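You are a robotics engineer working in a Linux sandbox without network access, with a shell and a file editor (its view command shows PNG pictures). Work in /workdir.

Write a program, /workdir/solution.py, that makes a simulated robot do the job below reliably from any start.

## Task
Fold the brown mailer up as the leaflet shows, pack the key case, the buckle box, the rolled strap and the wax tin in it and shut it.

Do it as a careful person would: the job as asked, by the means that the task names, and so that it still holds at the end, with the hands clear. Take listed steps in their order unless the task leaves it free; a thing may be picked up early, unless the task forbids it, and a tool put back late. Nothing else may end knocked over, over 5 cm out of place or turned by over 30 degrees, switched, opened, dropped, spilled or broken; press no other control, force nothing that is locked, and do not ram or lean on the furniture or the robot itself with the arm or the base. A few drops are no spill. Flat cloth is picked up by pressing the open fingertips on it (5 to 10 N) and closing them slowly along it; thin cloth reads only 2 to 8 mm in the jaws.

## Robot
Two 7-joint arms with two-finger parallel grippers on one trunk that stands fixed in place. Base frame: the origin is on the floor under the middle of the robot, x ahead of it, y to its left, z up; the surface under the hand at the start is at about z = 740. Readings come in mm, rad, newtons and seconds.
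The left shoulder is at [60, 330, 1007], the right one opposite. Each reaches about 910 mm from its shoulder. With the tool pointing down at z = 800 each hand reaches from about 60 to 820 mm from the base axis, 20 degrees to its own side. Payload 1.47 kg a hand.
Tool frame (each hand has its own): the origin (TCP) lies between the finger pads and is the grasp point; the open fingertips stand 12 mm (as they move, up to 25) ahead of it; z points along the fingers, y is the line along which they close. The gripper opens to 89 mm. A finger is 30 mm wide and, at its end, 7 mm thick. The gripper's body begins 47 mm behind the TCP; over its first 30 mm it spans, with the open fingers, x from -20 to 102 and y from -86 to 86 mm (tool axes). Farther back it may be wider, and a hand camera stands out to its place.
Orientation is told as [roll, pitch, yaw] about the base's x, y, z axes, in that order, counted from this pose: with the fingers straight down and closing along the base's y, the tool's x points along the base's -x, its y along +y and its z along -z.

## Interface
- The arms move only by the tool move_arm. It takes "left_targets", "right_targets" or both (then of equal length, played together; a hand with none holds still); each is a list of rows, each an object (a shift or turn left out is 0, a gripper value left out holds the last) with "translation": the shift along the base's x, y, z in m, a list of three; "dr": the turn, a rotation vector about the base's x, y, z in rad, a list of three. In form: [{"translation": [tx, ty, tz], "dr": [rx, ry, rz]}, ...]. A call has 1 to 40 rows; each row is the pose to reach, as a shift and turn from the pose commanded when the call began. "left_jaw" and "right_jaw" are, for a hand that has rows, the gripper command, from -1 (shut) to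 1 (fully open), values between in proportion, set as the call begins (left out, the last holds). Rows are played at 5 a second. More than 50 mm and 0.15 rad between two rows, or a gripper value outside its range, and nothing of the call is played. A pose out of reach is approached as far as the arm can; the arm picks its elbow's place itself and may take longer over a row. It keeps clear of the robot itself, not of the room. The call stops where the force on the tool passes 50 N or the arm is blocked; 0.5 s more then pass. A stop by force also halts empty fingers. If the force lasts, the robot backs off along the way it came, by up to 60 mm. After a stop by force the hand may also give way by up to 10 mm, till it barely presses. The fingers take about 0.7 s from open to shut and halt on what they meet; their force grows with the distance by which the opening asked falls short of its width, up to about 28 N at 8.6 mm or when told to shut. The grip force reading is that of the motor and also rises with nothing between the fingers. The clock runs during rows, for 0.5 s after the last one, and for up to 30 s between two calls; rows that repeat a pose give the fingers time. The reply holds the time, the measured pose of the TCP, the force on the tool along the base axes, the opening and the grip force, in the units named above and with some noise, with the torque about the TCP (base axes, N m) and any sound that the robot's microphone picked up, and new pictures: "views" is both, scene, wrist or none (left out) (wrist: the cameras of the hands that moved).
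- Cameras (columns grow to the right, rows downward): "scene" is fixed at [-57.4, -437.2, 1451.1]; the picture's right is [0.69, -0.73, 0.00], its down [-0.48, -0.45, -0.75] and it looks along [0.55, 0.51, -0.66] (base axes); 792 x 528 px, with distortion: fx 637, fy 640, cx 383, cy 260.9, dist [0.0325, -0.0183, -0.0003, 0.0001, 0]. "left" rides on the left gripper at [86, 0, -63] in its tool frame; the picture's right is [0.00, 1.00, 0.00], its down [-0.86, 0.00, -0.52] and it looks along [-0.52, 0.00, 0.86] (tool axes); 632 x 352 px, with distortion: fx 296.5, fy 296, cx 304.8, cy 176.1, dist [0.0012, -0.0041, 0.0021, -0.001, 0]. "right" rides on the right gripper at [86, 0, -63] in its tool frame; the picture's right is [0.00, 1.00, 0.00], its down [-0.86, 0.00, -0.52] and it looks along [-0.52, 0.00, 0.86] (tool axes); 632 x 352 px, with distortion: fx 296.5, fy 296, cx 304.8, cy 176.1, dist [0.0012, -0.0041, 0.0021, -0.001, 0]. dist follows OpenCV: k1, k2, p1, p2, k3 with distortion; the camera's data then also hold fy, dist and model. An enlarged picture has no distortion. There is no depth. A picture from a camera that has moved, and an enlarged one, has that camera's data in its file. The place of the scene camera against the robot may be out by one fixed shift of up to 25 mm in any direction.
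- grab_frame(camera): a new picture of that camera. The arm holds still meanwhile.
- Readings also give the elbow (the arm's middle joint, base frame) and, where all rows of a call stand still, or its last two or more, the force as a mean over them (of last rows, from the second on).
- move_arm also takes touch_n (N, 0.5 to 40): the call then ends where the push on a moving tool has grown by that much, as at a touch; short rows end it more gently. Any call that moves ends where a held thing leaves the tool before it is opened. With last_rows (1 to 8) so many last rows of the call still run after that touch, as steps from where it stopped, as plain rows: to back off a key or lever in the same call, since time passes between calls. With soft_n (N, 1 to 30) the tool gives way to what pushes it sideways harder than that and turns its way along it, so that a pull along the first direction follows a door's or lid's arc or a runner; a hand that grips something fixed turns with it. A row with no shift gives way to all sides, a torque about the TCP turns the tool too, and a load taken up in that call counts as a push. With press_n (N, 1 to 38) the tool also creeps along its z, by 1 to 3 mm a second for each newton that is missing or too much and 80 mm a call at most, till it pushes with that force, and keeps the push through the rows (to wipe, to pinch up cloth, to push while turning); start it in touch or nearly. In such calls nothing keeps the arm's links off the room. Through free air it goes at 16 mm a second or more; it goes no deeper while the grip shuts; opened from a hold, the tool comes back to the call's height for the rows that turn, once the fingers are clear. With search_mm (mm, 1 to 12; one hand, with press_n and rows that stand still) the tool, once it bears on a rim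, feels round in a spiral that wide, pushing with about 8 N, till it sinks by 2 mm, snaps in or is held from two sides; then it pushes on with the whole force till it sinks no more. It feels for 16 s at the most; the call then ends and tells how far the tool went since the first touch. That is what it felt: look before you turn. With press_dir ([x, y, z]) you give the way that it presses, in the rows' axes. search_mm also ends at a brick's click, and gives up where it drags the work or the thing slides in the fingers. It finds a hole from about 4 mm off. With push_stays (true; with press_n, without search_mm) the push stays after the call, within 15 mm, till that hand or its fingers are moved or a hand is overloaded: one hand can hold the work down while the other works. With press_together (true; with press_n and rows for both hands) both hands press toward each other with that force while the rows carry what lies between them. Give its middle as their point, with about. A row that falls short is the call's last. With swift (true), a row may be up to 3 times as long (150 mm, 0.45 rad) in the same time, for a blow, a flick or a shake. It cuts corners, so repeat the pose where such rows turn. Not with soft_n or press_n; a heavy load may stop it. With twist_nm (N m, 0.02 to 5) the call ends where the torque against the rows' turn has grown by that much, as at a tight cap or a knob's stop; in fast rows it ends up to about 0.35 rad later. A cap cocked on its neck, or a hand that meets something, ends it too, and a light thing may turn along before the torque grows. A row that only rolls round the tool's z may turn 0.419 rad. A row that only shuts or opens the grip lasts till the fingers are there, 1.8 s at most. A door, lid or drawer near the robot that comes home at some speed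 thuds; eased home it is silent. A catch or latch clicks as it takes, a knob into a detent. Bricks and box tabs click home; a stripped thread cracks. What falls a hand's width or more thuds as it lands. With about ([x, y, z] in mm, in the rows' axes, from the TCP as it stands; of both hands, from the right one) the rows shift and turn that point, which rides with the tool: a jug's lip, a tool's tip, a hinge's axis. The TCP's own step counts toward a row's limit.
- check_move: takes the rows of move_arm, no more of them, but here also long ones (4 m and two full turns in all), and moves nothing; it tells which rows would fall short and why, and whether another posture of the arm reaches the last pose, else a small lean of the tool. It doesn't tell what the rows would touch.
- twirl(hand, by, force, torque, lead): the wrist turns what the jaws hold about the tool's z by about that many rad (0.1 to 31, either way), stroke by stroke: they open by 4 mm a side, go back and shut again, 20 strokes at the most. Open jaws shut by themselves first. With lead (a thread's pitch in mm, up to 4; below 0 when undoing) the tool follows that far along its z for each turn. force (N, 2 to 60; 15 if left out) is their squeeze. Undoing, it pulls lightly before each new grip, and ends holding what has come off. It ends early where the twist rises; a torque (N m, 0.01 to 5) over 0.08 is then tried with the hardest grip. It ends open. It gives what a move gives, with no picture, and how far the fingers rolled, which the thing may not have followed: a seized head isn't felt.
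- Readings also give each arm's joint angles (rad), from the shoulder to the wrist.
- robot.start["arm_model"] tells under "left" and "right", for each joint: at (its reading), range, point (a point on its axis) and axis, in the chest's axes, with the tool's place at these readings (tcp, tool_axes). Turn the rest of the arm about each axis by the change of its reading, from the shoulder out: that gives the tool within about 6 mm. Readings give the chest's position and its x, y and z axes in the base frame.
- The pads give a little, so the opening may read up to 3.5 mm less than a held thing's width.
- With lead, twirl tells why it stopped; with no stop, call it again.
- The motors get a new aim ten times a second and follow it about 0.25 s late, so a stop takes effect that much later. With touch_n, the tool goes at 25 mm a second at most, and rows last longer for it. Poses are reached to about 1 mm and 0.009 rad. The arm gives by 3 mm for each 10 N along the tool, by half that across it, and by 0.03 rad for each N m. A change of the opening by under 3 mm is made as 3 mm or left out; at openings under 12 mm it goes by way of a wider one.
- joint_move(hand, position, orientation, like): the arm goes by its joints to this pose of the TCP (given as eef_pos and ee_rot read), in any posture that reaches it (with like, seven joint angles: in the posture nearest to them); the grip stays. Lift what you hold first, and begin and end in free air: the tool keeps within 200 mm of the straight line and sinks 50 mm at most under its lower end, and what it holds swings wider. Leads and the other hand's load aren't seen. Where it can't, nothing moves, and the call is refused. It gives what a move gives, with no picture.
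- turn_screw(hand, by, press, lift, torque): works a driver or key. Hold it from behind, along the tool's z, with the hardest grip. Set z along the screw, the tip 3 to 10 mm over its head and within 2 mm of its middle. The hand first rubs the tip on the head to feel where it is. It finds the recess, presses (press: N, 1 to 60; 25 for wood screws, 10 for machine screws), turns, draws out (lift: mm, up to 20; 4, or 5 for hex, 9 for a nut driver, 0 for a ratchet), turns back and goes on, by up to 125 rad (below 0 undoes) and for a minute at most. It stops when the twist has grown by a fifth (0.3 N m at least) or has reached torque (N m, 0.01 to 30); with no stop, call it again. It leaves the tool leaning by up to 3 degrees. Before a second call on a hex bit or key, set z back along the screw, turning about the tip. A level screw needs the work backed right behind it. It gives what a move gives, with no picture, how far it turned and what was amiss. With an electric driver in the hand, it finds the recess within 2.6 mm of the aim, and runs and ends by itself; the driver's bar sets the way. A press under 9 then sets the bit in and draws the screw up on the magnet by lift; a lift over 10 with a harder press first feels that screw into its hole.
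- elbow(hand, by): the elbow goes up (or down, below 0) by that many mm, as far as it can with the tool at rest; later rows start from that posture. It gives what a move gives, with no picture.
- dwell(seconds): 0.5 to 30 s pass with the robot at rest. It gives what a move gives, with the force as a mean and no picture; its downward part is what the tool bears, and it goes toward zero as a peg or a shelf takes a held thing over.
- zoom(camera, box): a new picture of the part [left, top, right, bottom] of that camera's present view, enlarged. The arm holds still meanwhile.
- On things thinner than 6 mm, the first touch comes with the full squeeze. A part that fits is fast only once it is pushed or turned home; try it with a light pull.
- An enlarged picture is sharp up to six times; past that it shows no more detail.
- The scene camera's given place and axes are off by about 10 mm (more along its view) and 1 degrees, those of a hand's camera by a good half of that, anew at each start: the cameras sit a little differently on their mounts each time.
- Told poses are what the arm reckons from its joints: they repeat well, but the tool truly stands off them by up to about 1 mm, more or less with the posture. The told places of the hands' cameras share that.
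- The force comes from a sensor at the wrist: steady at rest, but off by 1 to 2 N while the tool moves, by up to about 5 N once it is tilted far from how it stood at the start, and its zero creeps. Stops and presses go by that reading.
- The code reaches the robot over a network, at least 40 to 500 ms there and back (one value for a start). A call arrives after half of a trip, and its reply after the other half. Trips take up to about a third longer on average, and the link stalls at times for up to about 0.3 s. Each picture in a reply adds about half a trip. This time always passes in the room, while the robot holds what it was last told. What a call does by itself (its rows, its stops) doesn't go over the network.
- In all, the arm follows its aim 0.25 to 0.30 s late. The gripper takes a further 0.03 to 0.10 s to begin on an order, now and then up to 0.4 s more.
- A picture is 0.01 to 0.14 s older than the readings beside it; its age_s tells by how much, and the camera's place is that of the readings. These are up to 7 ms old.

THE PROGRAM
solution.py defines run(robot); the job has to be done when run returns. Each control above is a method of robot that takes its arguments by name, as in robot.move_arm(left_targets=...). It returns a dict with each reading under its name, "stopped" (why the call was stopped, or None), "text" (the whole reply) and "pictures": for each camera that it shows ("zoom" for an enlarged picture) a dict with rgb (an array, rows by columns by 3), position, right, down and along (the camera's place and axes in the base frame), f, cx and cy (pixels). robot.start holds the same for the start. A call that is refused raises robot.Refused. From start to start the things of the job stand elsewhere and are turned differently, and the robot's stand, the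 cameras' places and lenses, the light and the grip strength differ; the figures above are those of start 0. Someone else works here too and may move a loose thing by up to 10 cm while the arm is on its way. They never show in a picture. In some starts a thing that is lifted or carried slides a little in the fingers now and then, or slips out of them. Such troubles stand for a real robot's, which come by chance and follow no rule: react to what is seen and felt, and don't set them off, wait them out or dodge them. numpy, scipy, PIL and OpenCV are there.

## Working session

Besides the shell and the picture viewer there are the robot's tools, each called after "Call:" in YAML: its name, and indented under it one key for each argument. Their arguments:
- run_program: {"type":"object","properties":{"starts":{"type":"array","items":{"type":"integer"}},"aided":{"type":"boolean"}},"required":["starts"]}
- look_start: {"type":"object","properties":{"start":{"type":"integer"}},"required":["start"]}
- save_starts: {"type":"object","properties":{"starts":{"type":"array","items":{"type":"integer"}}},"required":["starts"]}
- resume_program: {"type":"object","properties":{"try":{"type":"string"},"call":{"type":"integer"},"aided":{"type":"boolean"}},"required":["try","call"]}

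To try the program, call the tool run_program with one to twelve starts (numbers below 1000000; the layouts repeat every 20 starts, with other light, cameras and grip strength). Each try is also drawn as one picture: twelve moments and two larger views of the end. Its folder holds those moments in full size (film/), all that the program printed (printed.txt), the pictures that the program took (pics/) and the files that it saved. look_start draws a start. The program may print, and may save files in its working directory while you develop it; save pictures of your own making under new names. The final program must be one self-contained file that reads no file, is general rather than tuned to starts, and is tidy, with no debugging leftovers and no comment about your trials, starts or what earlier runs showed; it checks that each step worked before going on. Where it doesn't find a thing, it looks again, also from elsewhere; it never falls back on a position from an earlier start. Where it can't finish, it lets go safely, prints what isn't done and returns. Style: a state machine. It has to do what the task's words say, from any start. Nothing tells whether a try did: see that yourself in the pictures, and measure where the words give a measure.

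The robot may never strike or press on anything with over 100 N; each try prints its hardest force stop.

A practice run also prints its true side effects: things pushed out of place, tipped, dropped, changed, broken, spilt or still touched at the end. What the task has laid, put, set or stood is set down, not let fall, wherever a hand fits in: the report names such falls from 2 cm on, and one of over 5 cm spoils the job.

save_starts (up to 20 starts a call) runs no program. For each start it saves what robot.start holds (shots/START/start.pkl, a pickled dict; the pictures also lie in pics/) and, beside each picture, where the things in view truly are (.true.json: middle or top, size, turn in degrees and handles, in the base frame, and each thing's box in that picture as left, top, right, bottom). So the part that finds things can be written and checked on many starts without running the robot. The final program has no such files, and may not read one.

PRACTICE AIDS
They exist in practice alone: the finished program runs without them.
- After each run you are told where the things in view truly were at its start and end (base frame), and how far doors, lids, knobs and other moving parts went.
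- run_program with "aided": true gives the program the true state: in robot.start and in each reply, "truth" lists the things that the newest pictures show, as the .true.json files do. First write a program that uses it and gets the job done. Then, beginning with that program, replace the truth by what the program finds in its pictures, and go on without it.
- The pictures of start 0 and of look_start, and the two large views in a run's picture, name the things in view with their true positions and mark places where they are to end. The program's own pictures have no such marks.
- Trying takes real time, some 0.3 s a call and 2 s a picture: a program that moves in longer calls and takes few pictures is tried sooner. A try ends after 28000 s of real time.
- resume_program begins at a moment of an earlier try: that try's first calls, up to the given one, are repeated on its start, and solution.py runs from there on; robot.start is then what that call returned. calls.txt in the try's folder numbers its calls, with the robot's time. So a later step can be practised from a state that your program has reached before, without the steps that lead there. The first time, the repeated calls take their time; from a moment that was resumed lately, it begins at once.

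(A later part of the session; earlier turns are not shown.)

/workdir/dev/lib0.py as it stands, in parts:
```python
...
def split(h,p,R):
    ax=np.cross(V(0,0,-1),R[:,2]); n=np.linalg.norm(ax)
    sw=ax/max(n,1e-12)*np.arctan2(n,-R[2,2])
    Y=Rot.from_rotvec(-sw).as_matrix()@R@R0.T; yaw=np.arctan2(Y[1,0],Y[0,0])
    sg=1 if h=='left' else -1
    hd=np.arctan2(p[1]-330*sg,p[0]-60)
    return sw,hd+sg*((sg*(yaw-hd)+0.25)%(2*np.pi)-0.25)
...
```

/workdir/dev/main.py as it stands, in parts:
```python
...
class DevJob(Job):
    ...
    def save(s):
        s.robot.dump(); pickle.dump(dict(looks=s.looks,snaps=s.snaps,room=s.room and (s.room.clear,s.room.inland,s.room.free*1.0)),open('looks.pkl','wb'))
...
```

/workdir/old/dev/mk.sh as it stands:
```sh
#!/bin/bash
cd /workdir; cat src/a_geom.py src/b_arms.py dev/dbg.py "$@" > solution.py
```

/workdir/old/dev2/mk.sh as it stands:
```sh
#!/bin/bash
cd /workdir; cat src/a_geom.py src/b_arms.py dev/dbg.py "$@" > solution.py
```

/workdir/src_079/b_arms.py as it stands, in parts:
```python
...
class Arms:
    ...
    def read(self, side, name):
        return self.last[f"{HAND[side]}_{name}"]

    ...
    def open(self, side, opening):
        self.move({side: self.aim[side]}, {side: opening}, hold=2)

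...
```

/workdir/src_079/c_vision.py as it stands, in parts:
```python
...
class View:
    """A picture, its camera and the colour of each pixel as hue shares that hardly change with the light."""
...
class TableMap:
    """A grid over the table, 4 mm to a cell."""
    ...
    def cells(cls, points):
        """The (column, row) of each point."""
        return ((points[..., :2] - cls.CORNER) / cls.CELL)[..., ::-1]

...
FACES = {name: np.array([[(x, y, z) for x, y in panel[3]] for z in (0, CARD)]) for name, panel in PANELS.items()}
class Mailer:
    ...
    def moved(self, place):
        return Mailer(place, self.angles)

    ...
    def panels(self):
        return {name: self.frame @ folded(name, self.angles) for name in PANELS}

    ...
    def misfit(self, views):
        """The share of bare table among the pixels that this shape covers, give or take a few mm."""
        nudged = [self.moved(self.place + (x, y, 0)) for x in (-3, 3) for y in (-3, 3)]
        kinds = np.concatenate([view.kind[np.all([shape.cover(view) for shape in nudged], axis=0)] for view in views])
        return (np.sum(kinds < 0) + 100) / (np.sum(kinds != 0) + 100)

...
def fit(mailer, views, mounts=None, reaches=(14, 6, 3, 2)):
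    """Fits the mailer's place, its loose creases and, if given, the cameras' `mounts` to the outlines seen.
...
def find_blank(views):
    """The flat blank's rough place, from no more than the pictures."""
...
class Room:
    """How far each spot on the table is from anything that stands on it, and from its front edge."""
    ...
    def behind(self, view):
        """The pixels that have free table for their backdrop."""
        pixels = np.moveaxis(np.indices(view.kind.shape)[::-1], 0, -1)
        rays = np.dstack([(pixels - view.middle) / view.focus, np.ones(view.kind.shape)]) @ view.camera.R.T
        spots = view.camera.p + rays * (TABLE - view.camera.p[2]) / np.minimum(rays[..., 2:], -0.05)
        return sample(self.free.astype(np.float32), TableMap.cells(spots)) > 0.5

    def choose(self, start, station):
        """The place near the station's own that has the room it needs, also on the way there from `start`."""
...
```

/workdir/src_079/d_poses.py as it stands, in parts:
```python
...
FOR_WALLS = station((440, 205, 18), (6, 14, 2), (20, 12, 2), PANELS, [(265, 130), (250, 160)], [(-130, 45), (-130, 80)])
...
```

```bash
cd /workdir && cat dev/mk.sh; ls dev; cat runs/080_start135/pics/002_left.json; echo; sed -n 360,700p src/e_job.py
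```

```text
#!/bin/bash
# mk.sh final | mk.sh [VAR=value ...]
cd /workdir; S="src/a_geom.py src/b_arms.py src/c_vision.py src/d_poses.py src/e_job.py"
if [ "$1" = final ]; then cat $S src/f_main.py > solution.py; else cat $S dev/dbg.py dev/main.py > solution.py; for a in "$@"; do echo "$a" >> solution.py; done; fi
aim.py
aimnow.py
c1.py
c2.py
c3.py
c3_ok.py
comp.py
dbg.py
e1.py
e2.py
e3.py
e4.py
e5.py
ed.py
fake.py
gv.py
inbox.py
jl.py
lay.py
lg.py
lib0.py
lk.py
main.py
mk.sh
ortho.py
over.py
reach.py
rel.py
res.py
search.py
search2.py
t1.py
t10.py
t11.py
t12.py
t2.py
t20.py
t3.py
t30.py
t31.py
t32.py
t33.py
t34.py
t35.py
t36.py
t37.py
t38.py
t39.py
t4.py
t40.py
t41.py
t42.py
t43.py
t44.py
t45.py
t46.py
t47.py
t48.py
t49.py
t5.py
t50.py
t51.py
t52.py
t53.py
t54.py
t55.py
t56.py
t57.py
t58.py
t59.py
t6.py
t60.py
t61.py
t7.py
t8.py
t9.py
tip.py
v1.py
v2.py
v3.py
v4.py
v5.py
v6.py
v7.py
view.py
vis.py
x1.py
x2.py
x3.py
x60.py
x70.py
{"position": [369.8, 80.0, 1040.2], "right": [-0.0003, 1.0, -0.0009], "down": [0.8556, 0.0007, 0.5177], "along": [0.5177, -0.0006, -0.8556], "f": 296.5, "cx": 304.8, "cy": 176.1, "fy": 296.0, "dist": [0.0012, -0.0041, 0.0021, -0.001, 0], "model": "radial", "age_s": 0.03}
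        arms, name, floor = self.arms, HAND[side], on_floor(-side)
        half_rolled, astride = self.mailer.angles[name + " outer"] > 35, rolling(side, 85, 60, 40)
        start, opening = (astride + side * Y * 110, 60) if half_rolled else (under_side(side, 10, 150), 0)
        self.approach({side: start, -side: floor + Z * 14}, {side: opening, -side: 0})
        arms.press(-side, floor, -Z * 25)
        self.expect({name + " outer": 90, name + " top": 88, name + " inner": 92})
        if half_rolled:
            arms.move({side: [astride, rolling(side, 85, 60, 30)]}, step=6, hold=2)
        else:
            arms.move({side: [under_side(side, a, np.interp(a, [40, 75], [113, 118])) for a in (10, *sweep(10, 78, 4))]
                       + [rolling(side, 0, 0, 35)]}, step=15, hold=1)
            arms.move({side: rolling(side, 0, 60, 35)}, {side: 60}, hold=1)
            arms.move({side: [rolling(side, a, 60, np.interp(a, [0, 85], [35, 30])) for a in sweep(0, 85, 5)]}, hold=2)
        if side == LEFT:
            self.square_walls(RIGHT)
        for angle, opening, tilt in ((108, 53, 20), (125, 46, 12), (140, 40, 6), (150, 34, 0)):
            arms.move({side: rolling(side, angle, opening, tilt, 85)}, {side: opening}, step=4, hold=3)
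        arms.move({side: across_side(side, 93, 25)}, {side: 26}, step=2, hold=3)
        if side == LEFT:
            arms.move({RIGHT: [arms.pose(RIGHT) + Z * 30, floor + Z * 80, floor + Z * 14]}, step=15)
            arms.press(RIGHT, floor, -Z * 25)
        self.lock_side(side)
        arms.move({-side: [floor + Z * height for height in (0, 8, 90)]}, step=20)
        squared = {"front": 88.5, "back": 88.5, name + " front ear": 90, name + " back ear": 90}
        self.mailer = self.mailer.changed(squared)

    def lock_side(self, side):
        """Pinches a rolled side flat, stroking it to help the inner wall along, and presses it down."""
        arms, top = self.arms, across_side(side, 98, 72.5)
        for out, height in ((96, 26), (98, 29), *((99.5, 33), (99.5, 22)) * 4):
            arms.move({side: across_side(side, out, height)}, {side: 0}, step=1, hold=6)
            if arms.opening(side) < 11:
                break
        arms.move({side: across_side(side, 99.5, 23)}, step=2, hold=8)
        if not 7 < arms.opening(side) < 11:
            raise Trouble(f"the {HAND[side]} wall is {arms.opening(side):.1f} mm thick")
        arms.move({side: across_side(side, 99.5, 26)}, {side: 30}, hold=2)
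        arms.move({side: top + Z * 16}, step=15, hold=1)
        arms.move({side: top + Z * 14}, {side: 0}, hold=1)
        arms.press(side, top, -Z * 22)
        arms.dwell(2)
        arms.move({side: [top, top + Z * 5, top + Z * 60]}, step=20)

    def square_walls(self, side):
        """Draws the front and back walls upright by the ears of one side, so that the other side can roll over."""
        arms = self.arms
        arms.move({side: [on_floor(side) + Z * height for height in (0, 5, 85)]}, step=25)
        for wall, first, force in (("front", 84, 3), ("back", 70, 6)):
            tip = partial(over_ear, side, wall)
            arms.move({side: [tip(first, 25), tip(first, 3)]}, step=25, hold=1)
            arms.move({side: [arms.bearing(side, tip(a), -Z * np.interp(a - first, [0, 4], [0, force]))
                              for a in sweep(first, 87.5, 1.5)]}, hold=3)
            if wall == "front":
                arms.move({side: [tip(88, 3), tip(88, 30)]}, step=15)

    def tip_lid(self):
        """Bends the lid backwards until it rests clear of the box's opening."""
        arms, wall, angle = self.arms, on_side_wall(LEFT), self.mailer.angles["lid"] + 10
        self.approach({LEFT: wall + Z * 14, RIGHT: before_lid(angle)}, {LEFT: 0, RIGHT: 0})
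        arms.press(LEFT, wall, -Z * 20)
        self.expect({"lid": -6})
        arms.move({RIGHT: [before_lid(a) for a in sweep(angle, -27, 2.5)]}, hold=10)
        arms.move({RIGHT: [before_lid(a) for a in sweep(-27, 12, 4)]})
        arms.move({LEFT: [wall, wall + Z * 10, wall + Z * 60]}, step=20)

    # ------------------------------------------------------------ packing

    def find_goods(self, name):
        """Looks down on the board, and on its surroundings if need be, until this thing is found."""
        near = self.goods.pop(name).p[:2] if name in self.goods else self.look_at
        self.arms.open(RIGHT, 89)
        for shift in ((0, 0), (110, 0), (-110, 0), (0, 170), (0, -120)):
            spot = np.clip(near + shift, (310, -350), (640, 120))
            slant = np.interp(np.linalg.norm(spot - SHOULDER), [430, 730], [8, 34])  # keeps far spots within reach
            pose = viewing(vec(*spot, TABLE) + X * 30, lean(-X, slant), -X, 380)
            view = self.look_from(RIGHT, self.arms.frame.inverse() @ pose)
            found = {other: find_good(GOODS[other], view, spot) for other in GOODS if other not in self.packed}
            self.goods.update({other: pose for other, pose in found.items() if pose})
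            if found[name]:
                return
        raise Trouble(f"the {name} is not to be seen")

    def leeway(self, name, pose):
        """The room to grip a thing: from its sides to the other goods, and from the hand's bulk to the mailer."""
        gaps = []
        for other in self.goods.keys() - self.packed - {name}:
            x, y, _ = abs((pose.inverse() @ self.goods[other])(footprint(GOODS[other]))).T
            gaps += list(y[x < 19] - GOODS[name].width / 2)
        bulk = (self.mailer.frame.inverse() @ pose)([(-100, 0, 0), (-50, 0, 0), (0, 40, 0), (0, -40, 0)])[:, :2]
        for middle, half in (((0, 0), (66, 104)), ((75, 0), (35, 165))):  # round the box, and round its lid
            gaps += list(np.linalg.norm(np.maximum(abs(bulk - middle) - half, 0), axis=1) - 14)
        return min(gaps)

    def facing(self, name, pose):
        """Of the poses that a thing looks the same in, the one that leaves the hand most room and suits the wrist."""
        easy, circular = easy_yaw(pose.p), GOODS[name].length == GOODS[name].width
        yaws = pose.yaw + np.arange(-360, 361, 15 if circular else 180)

        def merit(yaw):
            to_turn = abs(easy + (135 if circular else 60) - yaw)  # roughly, on the way into the box
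            return min(23, self.leeway(name, level_pose(*pose.p, yaw))) - to_turn / 100

        return level_pose(*pose.p, max(yaws[abs(yaws - easy) < 155], key=merit))

    def make_room(self, name, pose):
        """Draws a thing, with the fingertips on its top, to the nearest spot where the hand has room to grip it."""
        arms, on_table = self.arms, pose.p[2] < BOARD - 1

        def merit(shift):
            free = self.room.around(pose.p + shift) - 25 if on_table else 23
            return min(23, free, self.leeway(name, self.facing(name, pose + shift))) - np.linalg.norm(shift) / 15

        shift = max((far * vec(cos(a), sin(a), 0) for far in range(10, 170 if on_table else 50, 10)
                     for a in range(0, 360, 30)), key=merit) @ arms.frame.R
        x, y, z = arms.frame.inverse()(pose.p + Z * GOODS[name].rims[-1][0])
        top = standing(x + 6, y, -X, 20, Y) + Z * (z - CARD)
        arms.swing_to(RIGHT, top + Z * 110, top)
        arms.move({RIGHT: top + Z * 45}, {RIGHT: 0}, hold=1)
        arms.move({RIGHT: top - Z * 4}, step=2, touch_n=4)
        pressed = arms.aim[RIGHT] - Z * 3
        arms.move({RIGHT: [pressed, pressed + shift]}, step=5, hold=2)
        arms.move({RIGHT: [pressed + shift + Z * height for height in (6, 110)]}, step=20)

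    def take(self, name, pose):
        """Looks closely at a thing and grips it. Returns its pose, or None if it is not there or is hemmed in."""
        arms, good, views = self.arms, GOODS[name], []

        def hand(height):
            return arms.frame.inverse() @ pose @ on_good(good) + Z * height

        arms.swing_to(RIGHT, hand(130), hand(0))
        for height in (90, 32):
            arms.move({RIGHT: hand(height)}, {RIGHT: good.width + 20}, hold=2)
            views.append(self.view("right"))
            pose, share = place_good(good, views, pose)
            if share < 0.7 or (gap := self.leeway(name, pose)) < 16:
                return None
        arms.move({RIGHT: hand(28)}, {RIGHT: good.width + 2 * np.clip(gap - 15, 3.5, 10)}, hold=1)
        arms.move({RIGHT: hand(0)}, step=5, hold=1, touch_n=6)
        if arms.pose(RIGHT).p[2] > hand(6.5).p[2]:
            del self.goods[name]
            raise Trouble(f"the fingers found no room round the {name}")
        arms.grip([RIGHT], good.width - 4, good.width + 3)
        self.held = name
        return pose

    def pick(self, name):
        """Grips a thing across its width, once the hand has room for that. Returns where it lay."""
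        for attempt in range(5):
            if attempt:
                self.find_goods(name)
            pose = self.facing(name, self.goods[name])
            if self.leeway(name, pose) < 18:
                self.make_room(name, pose)
            elif pose := self.take(name, pose):
                return pose
        raise Trouble(f"the {name} could not be gripped")

    def carry(self, way, step):
        self.arms.move({RIGHT: way}, step=step, hold=2, carrying=True)
        name = self.held
        if self.arms.opening(RIGHT) < GOODS[name].width - 4 or "held thing left" in (self.arms.last["stopped"] or ""):
            self.held = None
            del self.goods[name]
            self.look_at = tool_pose(self.arms.last, RIGHT).p[:2]
            raise Trouble(f"the {name} slipped out")

    def set_down(self, depth, shove=0):
        """Lowers what is held until it touches, by `depth` at the most, slides it along X and lets go of it."""
        arms = self.arms
        arms.move({RIGHT: arms.aim[RIGHT] - Z * depth}, step=max(1.5, depth / 30), touch_n=3, carrying=True)
        rest = arms.pose(RIGHT) + vec(shove, 0, 0.5)
        if shove:
            arms.move({RIGHT: [rest - X * shove, rest]}, step=2, hold=1)
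        arms.move({RIGHT: rest}, {RIGHT: max(arms.opening(RIGHT), GOODS[self.held].width) + 5}, hold=3)
        self.held = None
        arms.move({RIGHT: [rest + Z * 25, rest + Z * 90]}, step=15)

    def bring(self, name):
        """Takes a thing into the box, allowing for how far it has slid in the fingers."""
        arms, good, grip = self.arms, GOODS[name], on_good(GOODS[name])
        lay, (x, y, yaw) = arms.frame.inverse() @ self.pick(name), good.spot
        self.carry([level_pose(*lay.p[:2], 40, lay.yaw) @ grip], 10)
        easy = easy_yaw(arms.frame(lay.p)) - arms.frame.yaw
        start = vec(min(lay.p[0], -90), lay.p[1], 70, easy + (lay.yaw - easy + 180) % 360 - 180)  # clear of the lid
        self.carry([level_pose(*place) @ grip for place in np.linspace(start, (-90, -200, 80, yaw), 5)], 25)
        self.look(self.views())
        self.carry([level_pose(x, y, 84, yaw) @ grip], 25)
        held, share = fit_good(good, [self.view("right")], arms.frame @ arms.pose(RIGHT) @ grip.inverse(), (4, 0, 4, 0))
        slide = (arms.frame.inverse()(held.p) - vec(x, y, 84)) * (share > 0.5)
        self.carry([level_pose(*(vec(x, y, height) - slide), yaw) @ grip for height in (84, CARD + 10)], 25)
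        self.set_down(16, good.end[0] - x)
        self.goods[name] = arms.frame @ level_pose(good.end[0], y, CARD, yaw)

    def pack(self, name):
        arms, good = self.arms, GOODS[name]
        self.step_aside()
        arms.swing_to(LEFT, post(LEFT), post(LEFT))
        if name not in self.goods:
            self.find_goods(name)
        if (abs(arms.frame.inverse()(self.goods[name].p)[:2]) > (64, 100)).any():  # unless it has fallen in
            self.bring(name)
        self.packed.add(name)
        if good.end[1] != good.spot[1]:
            self.push(name)

    def push(self, name):
        """Pushes a thing towards its side of the box."""
        arms, good, high = self.arms, GOODS[name], vec(-30, 0, 130)
        end, way = good.end[1], np.sign(good.end[1])
        start = partial(beside_good, good, arms.frame.inverse()(self.goods[name].p)[1] - way * 6)
        arms.move({RIGHT: [Pose(high, arms.aim[RIGHT].R), Pose(high, start(0).R), start(32)]}, {RIGHT: 16}, hold=1)
        arms.move({RIGHT: start(6)}, step=4, touch_n=5)
        if arms.pose(RIGHT).p[2] > start(12).p[2]:
            raise Trouble(f"the fingers found no room beside the {name}")
        arms.move({RIGHT: beside_good(good, end, 6)}, step=4, hold=2)
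        arms.move({RIGHT: [beside_good(good, end - way * 5, height) for height in (6, 100)]}, step=25)
        self.goods[name] = arms.frame @ level_pose(*good.end, CARD, 0)

    def check_goods(self):
        """Looks into the box: each thing must be seen on its floor."""
        arms = self.arms
        high, over = vec(-30, 0, 135), fingers(vec(-12, 12, 125), Z, Y)
        arms.move({RIGHT: [Pose(high, arms.aim[RIGHT].R), Pose(high, over.R), over]}, {RIGHT: 0}, hold=2)
        view = self.view("right")
        for name, good in GOODS.items():
            if fit_good(good, [view], self.goods[name], (8, 8, 0, 4))[1] < 0.3:
                self.packed.remove(name)
                del self.goods[name]
        if len(self.packed) == len(GOODS):
            self.checked.add("goods")

    # ------------------------------------------------------------ shutting

    def wings(self):
        """Folds both wings, steers them into the box and presses the lid down far enough to keep them there."""
        arms, off = self.arms, -100 * sin(self.mailer.angles["lid"]) * X
        self.approach({side: on_wing(side, 0, 0, 15, 50) + off for side in HAND}, {LEFT: 40, RIGHT: 40})
        arms.move({side: on_wing(side, 0, 0, 15) + off for side in HAND}, step=20, hold=1)
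        arms.move({side: on_wing(side, 0, 0, 15) for side in HAND}, step=5, hold=1)
        arms.grip(HAND, 1.5, 5)
        self.expect({"lid": 51, "left wing": 88, "right wing": 88})
        down = 3 * Z  # keeps the box on the table, or the goods would creep forwards
        arms.move({side: [on_wing(side, a, 0, 15) - down * min(1, a / 10) for a in sweep(0, 100, 5)]
                   for side in HAND}, hold=2)
        for side in HAND:
            arms.open(side, 12)
            arms.move({side: on_wing(side, 100)}, hold=1)
            arms.grip([side], 1.5, 5)
        arms.move({side: [on_wing(side, 100, a) - down * min(1.3, a / 6) for a in sweep(0, 45, 3)]
                   for side in HAND}, hold=2)
        arms.move({side: [on_wing(side, a, 45) - Z for a in sweep(100, 91, 3)] for side in HAND}, hold=1)
        for side in HAND:
            clear = on_wing(side, 90, 45, 2, 28)
            arms.move({side: on_wing(side, 91, 45)}, {side: 14}, hold=3)
            arms.move({side: [clear, clear + side * Y * 70, fingers(vec(-10, side * 190, 170), Z, X)]}, step=15, hold=1)
            if side == LEFT:
                over = on_lid(42, 95, 30, 35)
                arms.move({LEFT: [over + vec(0, 130, 20), over, on_lid(42, 95, 30, 5)]}, {LEFT: 0}, step=20)
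                arms.move({LEFT: [on_lid(a, 95, 30) for a in (43, 45)]}, step=3, hold=2)
        arms.move({LEFT: [on_lid(a, 67 / sin(a), 30) for a in sweep(45, 72, 1.5)]}, hold=5)
        arms.move({LEFT: [on_lid(a, 67 / sin(a), 30) for a in sweep(72, 42, 3)] + [on_lid(42, 100, 30, 35)]}, hold=2)

    def brace(self, right):
        """Sets the left hand against the back of the box, while the right one goes to a pose beside it."""
        arms = self.arms
        if np.linalg.norm(arms.aim[LEFT].p - behind_box().p) > 10:
            arms.move({LEFT: Pose(behind_box(30).p + Z * 120, arms.aim[LEFT].R)}, {LEFT: 56})
            arms.swing_to(LEFT, behind_box(25) + Z * 110, behind_box())
            arms.swing_to(RIGHT, *right)
            self.look(self.views())
            arms.move({LEFT: [behind_box(12) + Z * 60, behind_box(12)]}, step=20, hold=1)
            arms.move({LEFT: behind_box(-3)}, step=3, hold=2)
            self.adopt(self.mailer.moved((*self.mailer.frame(-3 * X)[:2], self.mailer.place[2])))
        else:
            arms.swing_to(RIGHT, *right)
            self.look(self.views())

    def braced(self, force):
        return self.arms.bearing(LEFT, behind_box(), -X * force)

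    def crease_tuck(self):
        """Pinches the tuck and twists it over, pushing it towards the lid so that the lid stays where it is."""
        arms, lid = self.arms, 46

        def pinch(angle, force):
            return arms.bearing(RIGHT, on_tuck(lid, angle), force * vec(sin(lid), 0, -cos(lid)))

        self.brace((on_tuck(lid, 0, 130), on_tuck(lid, 45)))
        arms.move({RIGHT: [on_tuck(lid, 0, 45), on_tuck(lid, 0)]}, {RIGHT: 50}, step=15, hold=1)
        arms.grip([RIGHT], 1.5, 5)
        self.expect({"tuck": 52})
        arms.move({RIGHT: pinch(0, 6), LEFT: self.braced(6 * sin(lid))}, step=2, hold=3)
        arms.move({RIGHT: [pinch(a, 6) for a in sweep(0, 96, 3)]}, hold=3)
        arms.dwell(3)
        back = [(a, np.interp(a, [52, 75], [0, 6])) for a in sweep(96, 52, 4)]
        arms.move({RIGHT: [pinch(a, force) for a, force in back],
                   LEFT: [self.braced(force * sin(lid)) for _, force in back]}, hold=2)
        arms.move({RIGHT: on_tuck(lid, 52)}, {RIGHT: 24}, hold=4)
        arms.move({RIGHT: [on_tuck(lid, 52, 45), on_tuck(lid, 52, 130)]}, step=20)
        self.mailer = self.mailer.changed({"lid": lid})

    def shut(self):
        """Bends the tuck under, steers it in behind the front wall and presses the lid home."""
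        arms = self.arms
        keys = np.array([(44, 50, 44, 0), (52, 66, 43, 1), (55, 85, 41, 3), (56, 112, 38, 4.5), (63, 112, 36, 4.5),
                         (71, 104, 33, 4), (75, 101, 29, 4)])  # lid, tuck, radius of the fingertip on the tuck, force
        first = astride_tuck(*keys[0, :3])
        self.brace((first + vec(0, -150, 60), astride_tuck(58, 90, 40)))
        arms.move({RIGHT: [first + Z * 40, first + Z * 5]}, {RIGHT: 54}, step=25)
        self.expect({"lid": 90, "tuck": 89})
        for start, end in zip(keys, keys[1:]):
            way = [start + (end - start) * part for part in sweep(0, 1, 3 / (abs(end - start) @ (2, 1, 0, 0)))]
            arms.move({RIGHT: [arms.bearing(RIGHT, astride_tuck(lid, tuck, radius),
                                            force * lid_panel("tuck", lid, tuck).R[:, 2])
                               for lid, tuck, radius, force in way],
                       LEFT: [self.braced(max(0, -force * cos(lid + tuck) - 2)) for lid, tuck, _, force in way]},
                      hold=2)
        last = lid_panel("lid", keys[-1, 0]).inverse() @ astride_tuck(*keys[-1, :3])
        rear = last(vec(0, -27 * np.sign(last.R[0, 1]), tip_reach(54)))
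        way = [fingers(lid_panel("lid", lid)(rear), lean(X, tilt), -Y, 54, X)
               for lid, tilt in ((75, 0), (76, 10), (83, 8))]
        arms.move({LEFT: [behind_box(10), behind_box(10) + Z * 90, behind_box(10) + vec(-60, 240, 120)]}, step=25)
        arms.move({RIGHT: way}, step=3, hold=2)
        arms.move({RIGHT: way[-1] + Z * 60}, step=8)
        arms.move({RIGHT: [on_lid(68, 108, -20, 25), on_lid(68, 108, -20, 3)]}, {RIGHT: 0}, step=20)
        arms.move({RIGHT: [on_lid(a, 108, -20) for a in (*sweep(68, 86, 2), *sweep(86, 93, 0.5))]}, hold=4)
        if (gap := arms.pose(RIGHT).p[2] - on_lid(90, 108, -20).p[2]) > 2:
            raise Trouble(f"the lid stays {gap:.0f} mm open")
        arms.move({RIGHT: [on_lid(90, 108, -20, gap) for gap in (10, 80)]}, step=15)
        self.checked.add("lid")

    def check_box(self):
        """Stands back, gives the lid time to spring open if it will, and measures it."""
        self.withdraw()
        self.arms.dwell(5)
        self.measure()
        if self.mailer.angles["lid"] > 85:
            self.checked.add("box")
```

```bash
cd /workdir && cat src/a_geom.py; cat dev/inbox.py; cat dev/view.py
```

```text
"""Folds the brown mailer, packs the four goods in it and shuts it.

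A model of the mailer's panels is fitted to the outlines that the hands' cameras see, and all moves are laid out in
its frame. Creases are bent past their final angle, as the card springs back. `Job` holds the state machine.
"""
import re
from collections import Counter, namedtuple
from functools import cached_property, lru_cache, partial

import cv2
import numpy as np
from scipy.spatial.transform import Rotation

# ---------------------------------------------------------------- geometry
# Lengths are in mm and angles in degrees unless a name says otherwise.

X, Y, Z = np.eye(3)
LEFT, RIGHT = 1, -1
HAND = {LEFT: "left", RIGHT: "right"}
TOOL_DOWN = np.diag([-1.0, 1.0, -1.0])
TABLE = 740.0
SHOULDER = np.array([60.0, -330.0])  # the right one, from above


def vec(*values):
    return np.array(values, float)


def unit(v):
    return np.asarray(v, float) / np.linalg.norm(v)


def cos(degrees):
    return np.cos(np.radians(degrees))


def sin(degrees):
    return np.sin(np.radians(degrees))


def turn(axis, degrees):
    return cv2.Rodrigues(unit(axis) * np.radians(degrees))[0]


def lean(towards, degrees):
    """The vertical, leaned over towards a level direction."""
    return Z * cos(degrees) + unit(towards) * sin(degrees)


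def sweep(first, last, step):
    """Evenly spaced values after `first`, up to and including `last`."""
    return np.linspace(first, last, max(1, int(np.ceil(abs(last - first) / step))) + 1)[1:]


class Pose:
    """A rigid transform."""

    def __init__(self, p=(0, 0, 0), R=np.eye(3)):
        self.p, self.R = np.array(p, float), R

    def __matmul__(self, other):
        return Pose(self.p + self.R @ other.p, self.R @ other.R)

    def __call__(self, points):
        return np.asarray(points, float) @ self.R.T + self.p

    def __add__(self, shift):
        return Pose(self.p + shift, self.R)

    def __sub__(self, shift):
        return Pose(self.p - shift, self.R)

    def inverse(self):
        return Pose(-self.R.T @ self.p, self.R.T)

    def towards(self, other, part):
        R = Rotation.from_rotvec(part * Rotation.from_matrix(other.R @ self.R.T).as_rotvec()).as_matrix()
        return Pose(self.p + part * (other.p - self.p), R @ self.R)

    @property
    def yaw(self):
        return np.degrees(np.arctan2(self.R[1, 0], self.R[0, 0]))


def level_pose(x, y, z, yaw):
    return Pose((x, y, z), turn(Z, yaw))


def tip_reach(opening):
    """How far the fingertips stand ahead of the TCP."""
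    return np.interp(opening, [0, 20, 30, 45, 60, 70, 80, 89], [24.6, 25.4, 25.1, 23.7, 21.2, 18.9, 15.8, 12.2])


def finger_corners(opening):
    """The corners of either finger, in the tool's frame."""
    return [[(x, way * (opening / 2 + y), z) for x in (-17, 17) for y in (-1, 14) for z in (tip_reach(opening), -30)]
            for way in (1, -1)]


def fingers(point, back, camera, opening=0, finger=None):
    """The tool pose with the fingertips at `point`, the wrist towards `back` and the camera towards `camera`.

    `point` is midway between the tips or, where `finger` gives a direction, the inner edge of the tip on that side.
    """
    z = -unit(back)
    x = unit(camera - (camera @ z) * z)
    y = np.cross(z, x)
    across = 0 if finger is None else np.sign(finger @ y) * opening / 2
    return Pose(point - y * across - z * tip_reach(opening), np.column_stack([x, y, z]))


def viewing(target, back, camera, distance):
    """The tool pose whose camera looks at `target` from `distance` towards `back`, on the hand's side `camera`."""
    eye = fingers(target, back, camera).R
    R = eye @ turn(Y, 31.2)
    return Pose(target - eye[:, 2] * distance - R @ vec(86, 0, -63), R)


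# ---------------------------------------------------------------- the mailer
# Its frame lies on the table under the middle of its floor, X towards the lid and Y to the left.

CARD = 3.0


def both_sides(half):
    return half + [(x, -y) for x, y in reversed(half)]


def blank_panels():
    """name: (parent, outward direction, distance of the crease from the middle, outline in the flat blank)"""
    panels = {
        "floor": (None, None, 0, both_sides([(-64, 103), (64, 103)])),
        "front": ("floor", -X, 64, both_sides([(-64, 99.7), (-126.3, 99.7), (-126.3, 11), (-119, 7.8), (-115.5, 1)])),
        "back": ("floor", X, 64, both_sides([(64, 99.7), (127, 99.7)])),
        "lid": ("back", X, 127, both_sides([(127, 92), (252, 92)])),
        "tuck": ("lid", X, 252, both_sides([(252, 87), (286, 87), (294.5, 85.3), (301.5, 80.5), (306.3, 73.5),
                                            (308, 65)])),
    }
    ear = [(66.5, 100), (66.5, 156), (70, 159.5), (108.7, 159.4), (122.4, 134.2), (124.5, 100)]
    wing = [(128.5, 92), (131, 100), (135.3, 109.2), (142.6, 118.4), (152.7, 127.4), (165.6, 136.2), (182, 145.5),
            (225.4, 145.5), (244.5, 92)]
    inner = [(61, 173), (58, 233.5), (46, 233.5), (44.5, 236), (22.5, 236), (21, 233.5)]
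    for side, name in HAND.items():
        def flap(parent, crease, outline, way=1):
            return parent, side * Y, crease, [(x * way, y * side) for x, y in outline]
        panels[name + " front ear"] = flap("front", 100, ear, -1)
        panels[name + " back ear"] = flap("back", 100, ear)
        panels[name + " wing"] = flap("lid", 92, wing)
        panels[name + " outer"] = flap("floor", 103, [(-65, 103), (-65, 166), (65, 166), (65, 103)])
        panels[name + " top"] = flap(name + " outer", 166, [(-61, 166), (-61, 173), (61, 173), (61, 166)])
        panels[name + " inner"] = flap(name + " top", 173, inner + [(-x, y) for x, y in reversed(inner)])
    return panels


PANELS = blank_panels()


def folded(name, angles):
    """Where a panel's points go, from their place in the flat blank, with the creases at these angles."""
    parent, outward, crease, _ = PANELS[name]
    if parent is None:
        return Pose()
    R = turn(vec(outward[1], -outward[0], 0), angles.get(name, 0.0))
    pivot = outward * crease + Z * CARD / 2
    return folded(parent, angles) @ Pose(pivot - R @ pivot, R)


# ---------------------------------------------------------------- the goods
# radius: of the corners; rims: (height, inset) of the rims of the coloured part; spot: where it is lowered into the box
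# (x, y, yaw); end: where it is then slid to, clear of the tuck and where the open hand would not fit (x, y);
# grip: the fingertips' height.

BOARD = TABLE + 9
Good = namedtuple("Good", "length width radius rims spot end grip colour")
GOODS = {
    "key case": Good(75, 50, 8, ((3, 1.5), (12, 0), (19, 4)), (15, -26, 0), (15, -58), 4,
                     lambda v: ((v.red > 16) | (v.warmth > 60)) & (v.red < 34) & (v.yellow > 3) & (v.yellow < 20)),
    "buckle box": Good(60, 40, 2, ((4, 0), (20, 0)), (-15, 30, 0), (-15, 63), 4,
                       lambda v: (abs(v.red) < 3) & (abs(v.yellow - 1.5) < 4) & (v.light > 0.8)),
    "rolled strap": Good(52, 52, 26, ((1, 0), (20, 0)), (28, 14, -20), (28, 14), 4,
                         lambda v: (v.red > 25) & (v.yellow < 2)),
    "wax tin": Good(44, 44, 22, ((11, 1), (18, 1)), (-24, 5, 0), (-15, 5), 8,
                    lambda v: (v.yellow > 2) & ((v.yellow - v.red > 23) & (v.red < -12) | (v.red * v.light < -16)
                                                | (v.red < -4) & (v.light > 1.65))),
}


def rims(good):
    """Points round the coloured part of a thing, in its own frame."""
    ring = np.array([(cos(a), sin(a), 0) for a in np.arange(7.5, 360, 15)])
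    centres = np.sign(ring) * (vec(good.length, good.width, 0) / 2 - good.radius)
    return np.vstack([centres + ring * (good.radius - inset) + Z * height for height, inset in good.rims])


def footprint(good):
    """Closely spaced points round a thing's foot."""
    ring = rims(good._replace(rims=((0, 0),)))
    return np.vstack(np.linspace(ring, np.roll(ring, 1, axis=0), 8))
import sys,glob,json,numpy as np
from PIL import Image,ImageDraw
ims=[]
for r in sorted(glob.glob('/workdir/runs/%s_*'%sys.argv[1])):
    best=None
    for f in sorted(glob.glob(r+'/pics/*_right.json'),key=lambda f:int(f.split('/')[-1].split('_')[0])):
        d=json.load(open(f)); p=np.array(d['position']); 
        if abs(p[2]-953)<6 and abs(p[0]-455)<45 and abs(p[1]-236)<45: best=f
    im=Image.open(best.replace('.json','.png')).convert('RGB').crop((130,0,500,300)).resize((308,250)) if best else Image.new('RGB',(308,250))
    ImageDraw.Draw(im).text((4,4),r.split('/')[-1]+' '+(best or '').split('/')[-1],fill=(255,255,0)); ims.append(np.array(im))
while len(ims)%4: ims.append(ims[0]*0)
Image.fromarray(np.vstack([np.hstack(ims[i:i+4]) for i in range(0,len(ims),4)])).save('/workdir/pics/v.png')
import sys,glob,pickle
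from PIL import Image
exec(open('/workdir/src/a_geom.py').read()); exec(open('/workdir/dev/dbg.py').read())
def boxmesh(lo,hi,T=Pose()):
    c=np.array([[x,y,z] for x in(lo[0],hi[0]) for y in(lo[1],hi[1]) for z in(lo[2],hi[2])],float)
    return [T(c[list(f)]) for f in((0,1,3,2),(4,6,7,5),(0,4,5,1),(2,3,7,6),(0,2,6,4),(1,5,7,3))]
def bar(a,b,hx,hy):
    z=unit(b-a); y=unit(np.cross(z,X)) if abs(z[0])<.9 else Y; x=np.cross(y,z)
    return (vec(-hx,-hy,0),vec(hx,hy,np.linalg.norm(b-a)),Pose(a,np.column_stack([x,y,z])))
def handboxes(w):
    t=tip_reach(w); B={}
    ky=np.interp(w,[0,30,60,89],[46,62,74,80]); kz=np.interp(w,[0,30,60,89],[-52,-57,-65,-78])
    for s in(1,-1):
        f=lambda a,b:(min(s*a,s*b),max(s*a,s*b))
        y=f(w/2,w/2+7); B['plate%d'%s]=(vec(-15.5,y[0],t-42),vec(15.5,y[1],t),Pose())
        y=f(w/2+7,w/2+13); B['rib%d'%s]=(vec(-8.5,y[0],t-46),vec(8.5,y[1],t-8),Pose())
        B['link%d'%s]=bar(vec(0,s*(w/2+9),t-46),vec(0,s*ky,kz),9,8)
        B['knuck%d'%s]=bar(vec(0,s*ky,kz+5),vec(0,s*35,-88),9,8)
        B['inlink%d'%s]=bar(vec(0,s*(w/2+9),t-46),vec(0,s*20,-72),17,7)
    B['palm']=(vec(-22,-30,-80),vec(22,30,-50),Pose())
    B['body']=(vec(-37,-48,-150),vec(37,48,-80),Pose())
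    B['blackbox']=(vec(-60,-25,-140),vec(-30,25,-80),Pose())
    B['camera']=bar(vec(86,0,-63),vec(99,0,-85),21,21)
    B['bracket']=bar(vec(90,0,-85),vec(35,0,-125),10,10)
    B['wrist']=(vec(-42,-42,-300),vec(42,42,-150),Pose())
    return B
def panelpts(name,ang,d=4):
    o=np.array(PANELS[name][3],float); lo=o.min(0); hi=o.max(0)
    G=np.stack(np.meshgrid(np.arange(lo[0],hi[0],d),np.arange(lo[1],hi[1],d)),-1).reshape(-1,2)
    G=G[[cv2.pointPolygonTest(o.astype(np.float32),tuple(map(float,g)),False)>=0 for g in G]]
    E=np.concatenate([np.linspace(a,b,int(np.linalg.norm(b-a)/2)+2) for a,b in zip(o,np.roll(o,-1,0))])
    P=np.concatenate([G,E]); return np.c_[P,np.full(len(P),1.5)]
_pp={}
def sdf(P,b):
    q=b[2].inverse()(P); d=np.abs(q-(b[0]+b[1])/2)-(b[1]-b[0])/2
    return np.linalg.norm(np.maximum(d,0),axis=1)+np.minimum(d.max(1),0)
def near(T,w,ang,lim=8):
    out=[]; B=handboxes(w); Ti=T.inverse()
    for n in PANELS:
        if n not in _pp: _pp[n]=panelpts(n,ang)
        P=(Ti@folded(n,ang))(_pp[n]); ds={k:sdf(P,b).min()-1.5 for k,b in B.items()}
        for k,d in ds.items():
            if d<lim: out.append((round(d,1),k,n))
    for k,b in B.items():
        z=min(f[:,2].min() for f in boxmesh(b[0],b[1],T@b[2]))
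        if z<lim: out.append((round(z,1),k,'table'))
    return sorted(out)
def handgap(T1,w1,T2,w2):
    best=(1e9,)
    for k,b in handboxes(w1).items():
        g=np.stack(np.meshgrid(*[np.linspace(b[0][i],b[1][i],5) for i in range(3)]),-1).reshape(-1,3); P=(T2.inverse()@T1@b[2])(g)
        for k2,b2 in handboxes(w2).items(): best=min(best,(round(sdf(P,b2).min(),1),k,k2))
    return best
def render(ang,hands,views=('front','side','top'),S=420,s=1.0,at=(0,0,80),floor=Pose(),items=()):
    F=[]
    for n,(p,_,_,o) in PANELS.items():
        T=floor@folded(n,ang); o=np.array(o,float); col=(200,160,110) if 'ear' not in n else (225,140,80)
        if 'inner' in n or 'top' in n: col=(215,195,110)
        for z in(0,3): F.append((T(np.c_[o,np.full(len(o),z)]),col))
        for a,b in zip(o,np.roll(o,-1,0)): F.append((T([[*a,0],[*b,0],[*b,3],[*a,3]]),(120,90,50)))
    for T,w,col in hands:
        for k,b in handboxes(w).items(): F+=[(f,col) for f in boxmesh(b[0],b[1],T@b[2])]
    for T,sz in items: F+=[(f,(220,60,60)) for f in boxmesh(-sz/2,sz/2,T)]
    out=[]
    for v in views:
        r,u={'front':(-Y,Z),'side':(X,Z),'top':(-Y,X),'iso':(unit(vec(.6,-.8,0)),unit(vec(.45,.34,.8))),'iso2':(unit(vec(-.6,-.8,0)),unit(vec(.45,-.34,.8)))}[v]; u=unit(u-(u@r)*r); d=np.cross(u,r)
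        im=np.full((S,S,3),245,np.uint8); zb=np.full((S,S),1e9)
        for P,col in F:
            q=P-np.array(at,float); uv=np.c_[S/2+s*q@r,S/2-s*q@u]; dep=q@d
            n=np.cross(P-P.mean(0),np.roll(P,-1,0)-P.mean(0)).sum(0); n/=np.linalg.norm(n)+1e-9
            if abs(n@d)<1e-3: continue
            x0,y0=np.clip(np.floor(uv.min(0)).astype(int),0,S); x1,y1=np.clip(np.ceil(uv.max(0)).astype(int)+1,0,S)
            if x1<=x0 or y1<=y0: continue
            m=np.zeros((y1-y0,x1-x0),np.uint8); pp=np.round((uv-[x0,y0])*8).astype(np.int32); cv2.fillPoly(m,[pp],1,shift=3); cv2.polylines(m,[pp],True,2,shift=3)
            yy,xx=np.mgrid[y0:y1,x0:x1]; z=dep[0]-((xx-uv[0,0])/s*(n@r)-(yy-uv[0,1])/s*(n@u))/(n@d); z=np.clip(z,dep.min(),dep.max())
            k=(m>0)&(z<zb[y0:y1,x0:x1]); zb[y0:y1,x0:x1][k]=z[k]; sh=.65+.35*abs(n@unit(vec(.3,.5,.8)))
            im[y0:y1,x0:x1][k]=np.array(col)*sh; im[y0:y1,x0:x1][k&(m==2)]=np.array(col)*.45
        if v in('front','side'): y=int(S/2+s*at[2]); cv2.line(im,(0,y),(S,y),(0,120,0),1)
        cv2.putText(im,v,(4,S-6),0,.4,(0,0,0),1); out.append(im)
    return np.hstack(out)
def state(e):
    b=e['box']; F=level_pose(b['centre'][0],b['centre'][1],740,b['yaw']+90); H=[]
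    for h,col in(('left',(110,140,230)),('right',(120,200,130))):
        T=F.inverse()@Pose(e[h+'_eef_pos'],Rotation.from_euler('xyz',e[h+'_ee_rot']).as_matrix()@TOOL_DOWN); H.append((T,e[h+'_gripper_width'],col))
    return F,H
if __name__=='__main__':
    a=sys.argv[1:]; kw={}
    while a and '=' in a[0]: k,v=a.pop(0).split('='); kw[k]=v if k=='run' else eval(v) if k!='views' else v.split(',')
    r=str(kw.pop('run','')); run='/workdir/fake' if r=='f' else sorted(glob.glob('/workdir/runs/%s*'%r))[-1]; log={e['n']:e for e in pickle.load(open(run+'/log.pkl','rb'))}
    ims=[]
    for n in map(int,a):
        e=log[n]; F,H=state(e)
        print(n,e['tag'],{k:v for k,v in e['ang'].items() if abs(v)>1})
        for h,(T,w,c) in zip('LR',H): print('  ',h,'tip',T(vec(0,0,tip_reach(w))),[(float(d),k,p) for d,k,p in near(T,w,e['ang'],4)][:7])
        print('   gap',handgap(*H[0][:2],*H[1][:2]))
        it=[(F.inverse()@level_pose(*t['centre'],t['yaw']),np.array(t['size'])) for k,t in e['things'].items() if 'size' in t and 'centre' in t and len(t['size'])==3]
        im=render(e['ang'],H,items=it,**kw); cv2.putText(im,f"{n} {e['tag']}",(4,14),0,.5,(200,0,0),1); ims.append(im)
    per=max(1,1400//ims[0].shape[1])
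    while len(ims)%per: ims.append(ims[0]*0)
    Image.fromarray(np.vstack([np.hstack(ims[i:i+per]) for i in range(0,len(ims),per)])).save('/workdir/pics/v.png')
```

```bash
cd /workdir && cat > dev/x80.py <<'EOF'
import sys,glob,json,numpy as np
from PIL import Image
for f in 'a_geom b_arms c_vision d_poses'.split(): exec(open(f'/workdir/src/{f}.py').read())
np.set_printoptions(precision=1,suppress=True)
def load(run,k,mounts=None):
    f=glob.glob(f'{run}/pics/{k:03d}_*.json')[0]; d=json.load(open(f)); d['rgb']=np.array(Image.open(f[:-5]+'.png').convert('RGB'))
    name=f[:-5].split('_')[-1]
    d['dist']=np.array(d.get('dist',np.zeros(5)))
    return View(name,d,(mounts or {}).get(name,np.zeros(6)))
def ids(run): return sorted(int(f.split('/')[-1][:3]) for f in glob.glob(run+'/pics/*.json') if not f.split('/')[-1].startswith('000'))
def survey(run):
    I=ids(run); views=[load(run,k) for k in I[3:9]]
    mounts={n:np.zeros(6) for n in ('left','right')}
    m,u=fit(find_blank(views[:2]),views,mounts,(14,12,5,2))
    return m,mounts,Room(views,m),views,I
if __name__=='__main__':
    run=sys.argv[1]
    m,mounts,room,views,I=survey(run)
    print(m.place,I)
    p=room.choose(m.place,FOR_WALLS); print('choose',p)
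    for ks in eval(sys.argv[2]):
        vs=[load(run,k,mounts) for k in ks]
        for v in vs: v.kind[(v.kind>0)&~room.behind(v)]=0
        mm=find_blank(vs); mm,u=fit(mm,vs); print(ks,mm.place,u,mm.misfit(vs),'choose',room.choose(mm.place,FOR_WALLS))
    img=np.dstack([np.clip(128+room.clear*2,0,255),room.free*255,np.clip(128+room.inland*2,0,255)]).astype(np.uint8)
    img=cv2.resize(img,None,fx=3,fy=3,interpolation=cv2.INTER_NEAREST)
    for pl,col in((m.place,(0,0,0)),(p,(255,0,0))):
        for n,pose in m.moved(pl).panels.items(): cv2.polylines(img,[np.round(3*TableMap.cells(pose(FACES[n][0]))).astype(np.int32)],True,col,1)
    Image.fromarray(img[::-1,::-1]).save('/workdir/pics/v.png')
EOF
python3 dev/x80.py runs/080_start135 "[(33,36),(53,57),(69,72),(89,92)]"
```

```text
[316.9 174.6  -3.3] [1, 2, 3, 7, 11, 14, 18, 23, 27, 33, 36, 41, 42, 53, 57, 61, 65, 69, 72, 77, 78, 89, 92, 97, 98, 137, 140, 145, 146, 167, 171, 174, 177, 182, 183, 203, 207, 210, 213, 217, 219, 239, 242, 246, 249, 253, 254, 275, 278, 281, 284, 288, 289]
choose [432. 201.  18.]
(33, 36) [316.8 175.   -3.3] 0.5998792070508845 0.0010482729702814613 choose [432.8 199.   17.7]
(53, 57) [361.5 180.2   8.2] 0.5976730521285066 0.0010839455618451162 choose [432. 201.  18.]
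(69, 72) [361.  180.3   8.2] 0.5885052269070297 0.0011209312351799956 choose [433.  198.3  17.7]
(89, 92) [386.1 185.   14.1] 0.5943639013575587 0.0011221380332729369 choose [434.1 195.   17.1]
```

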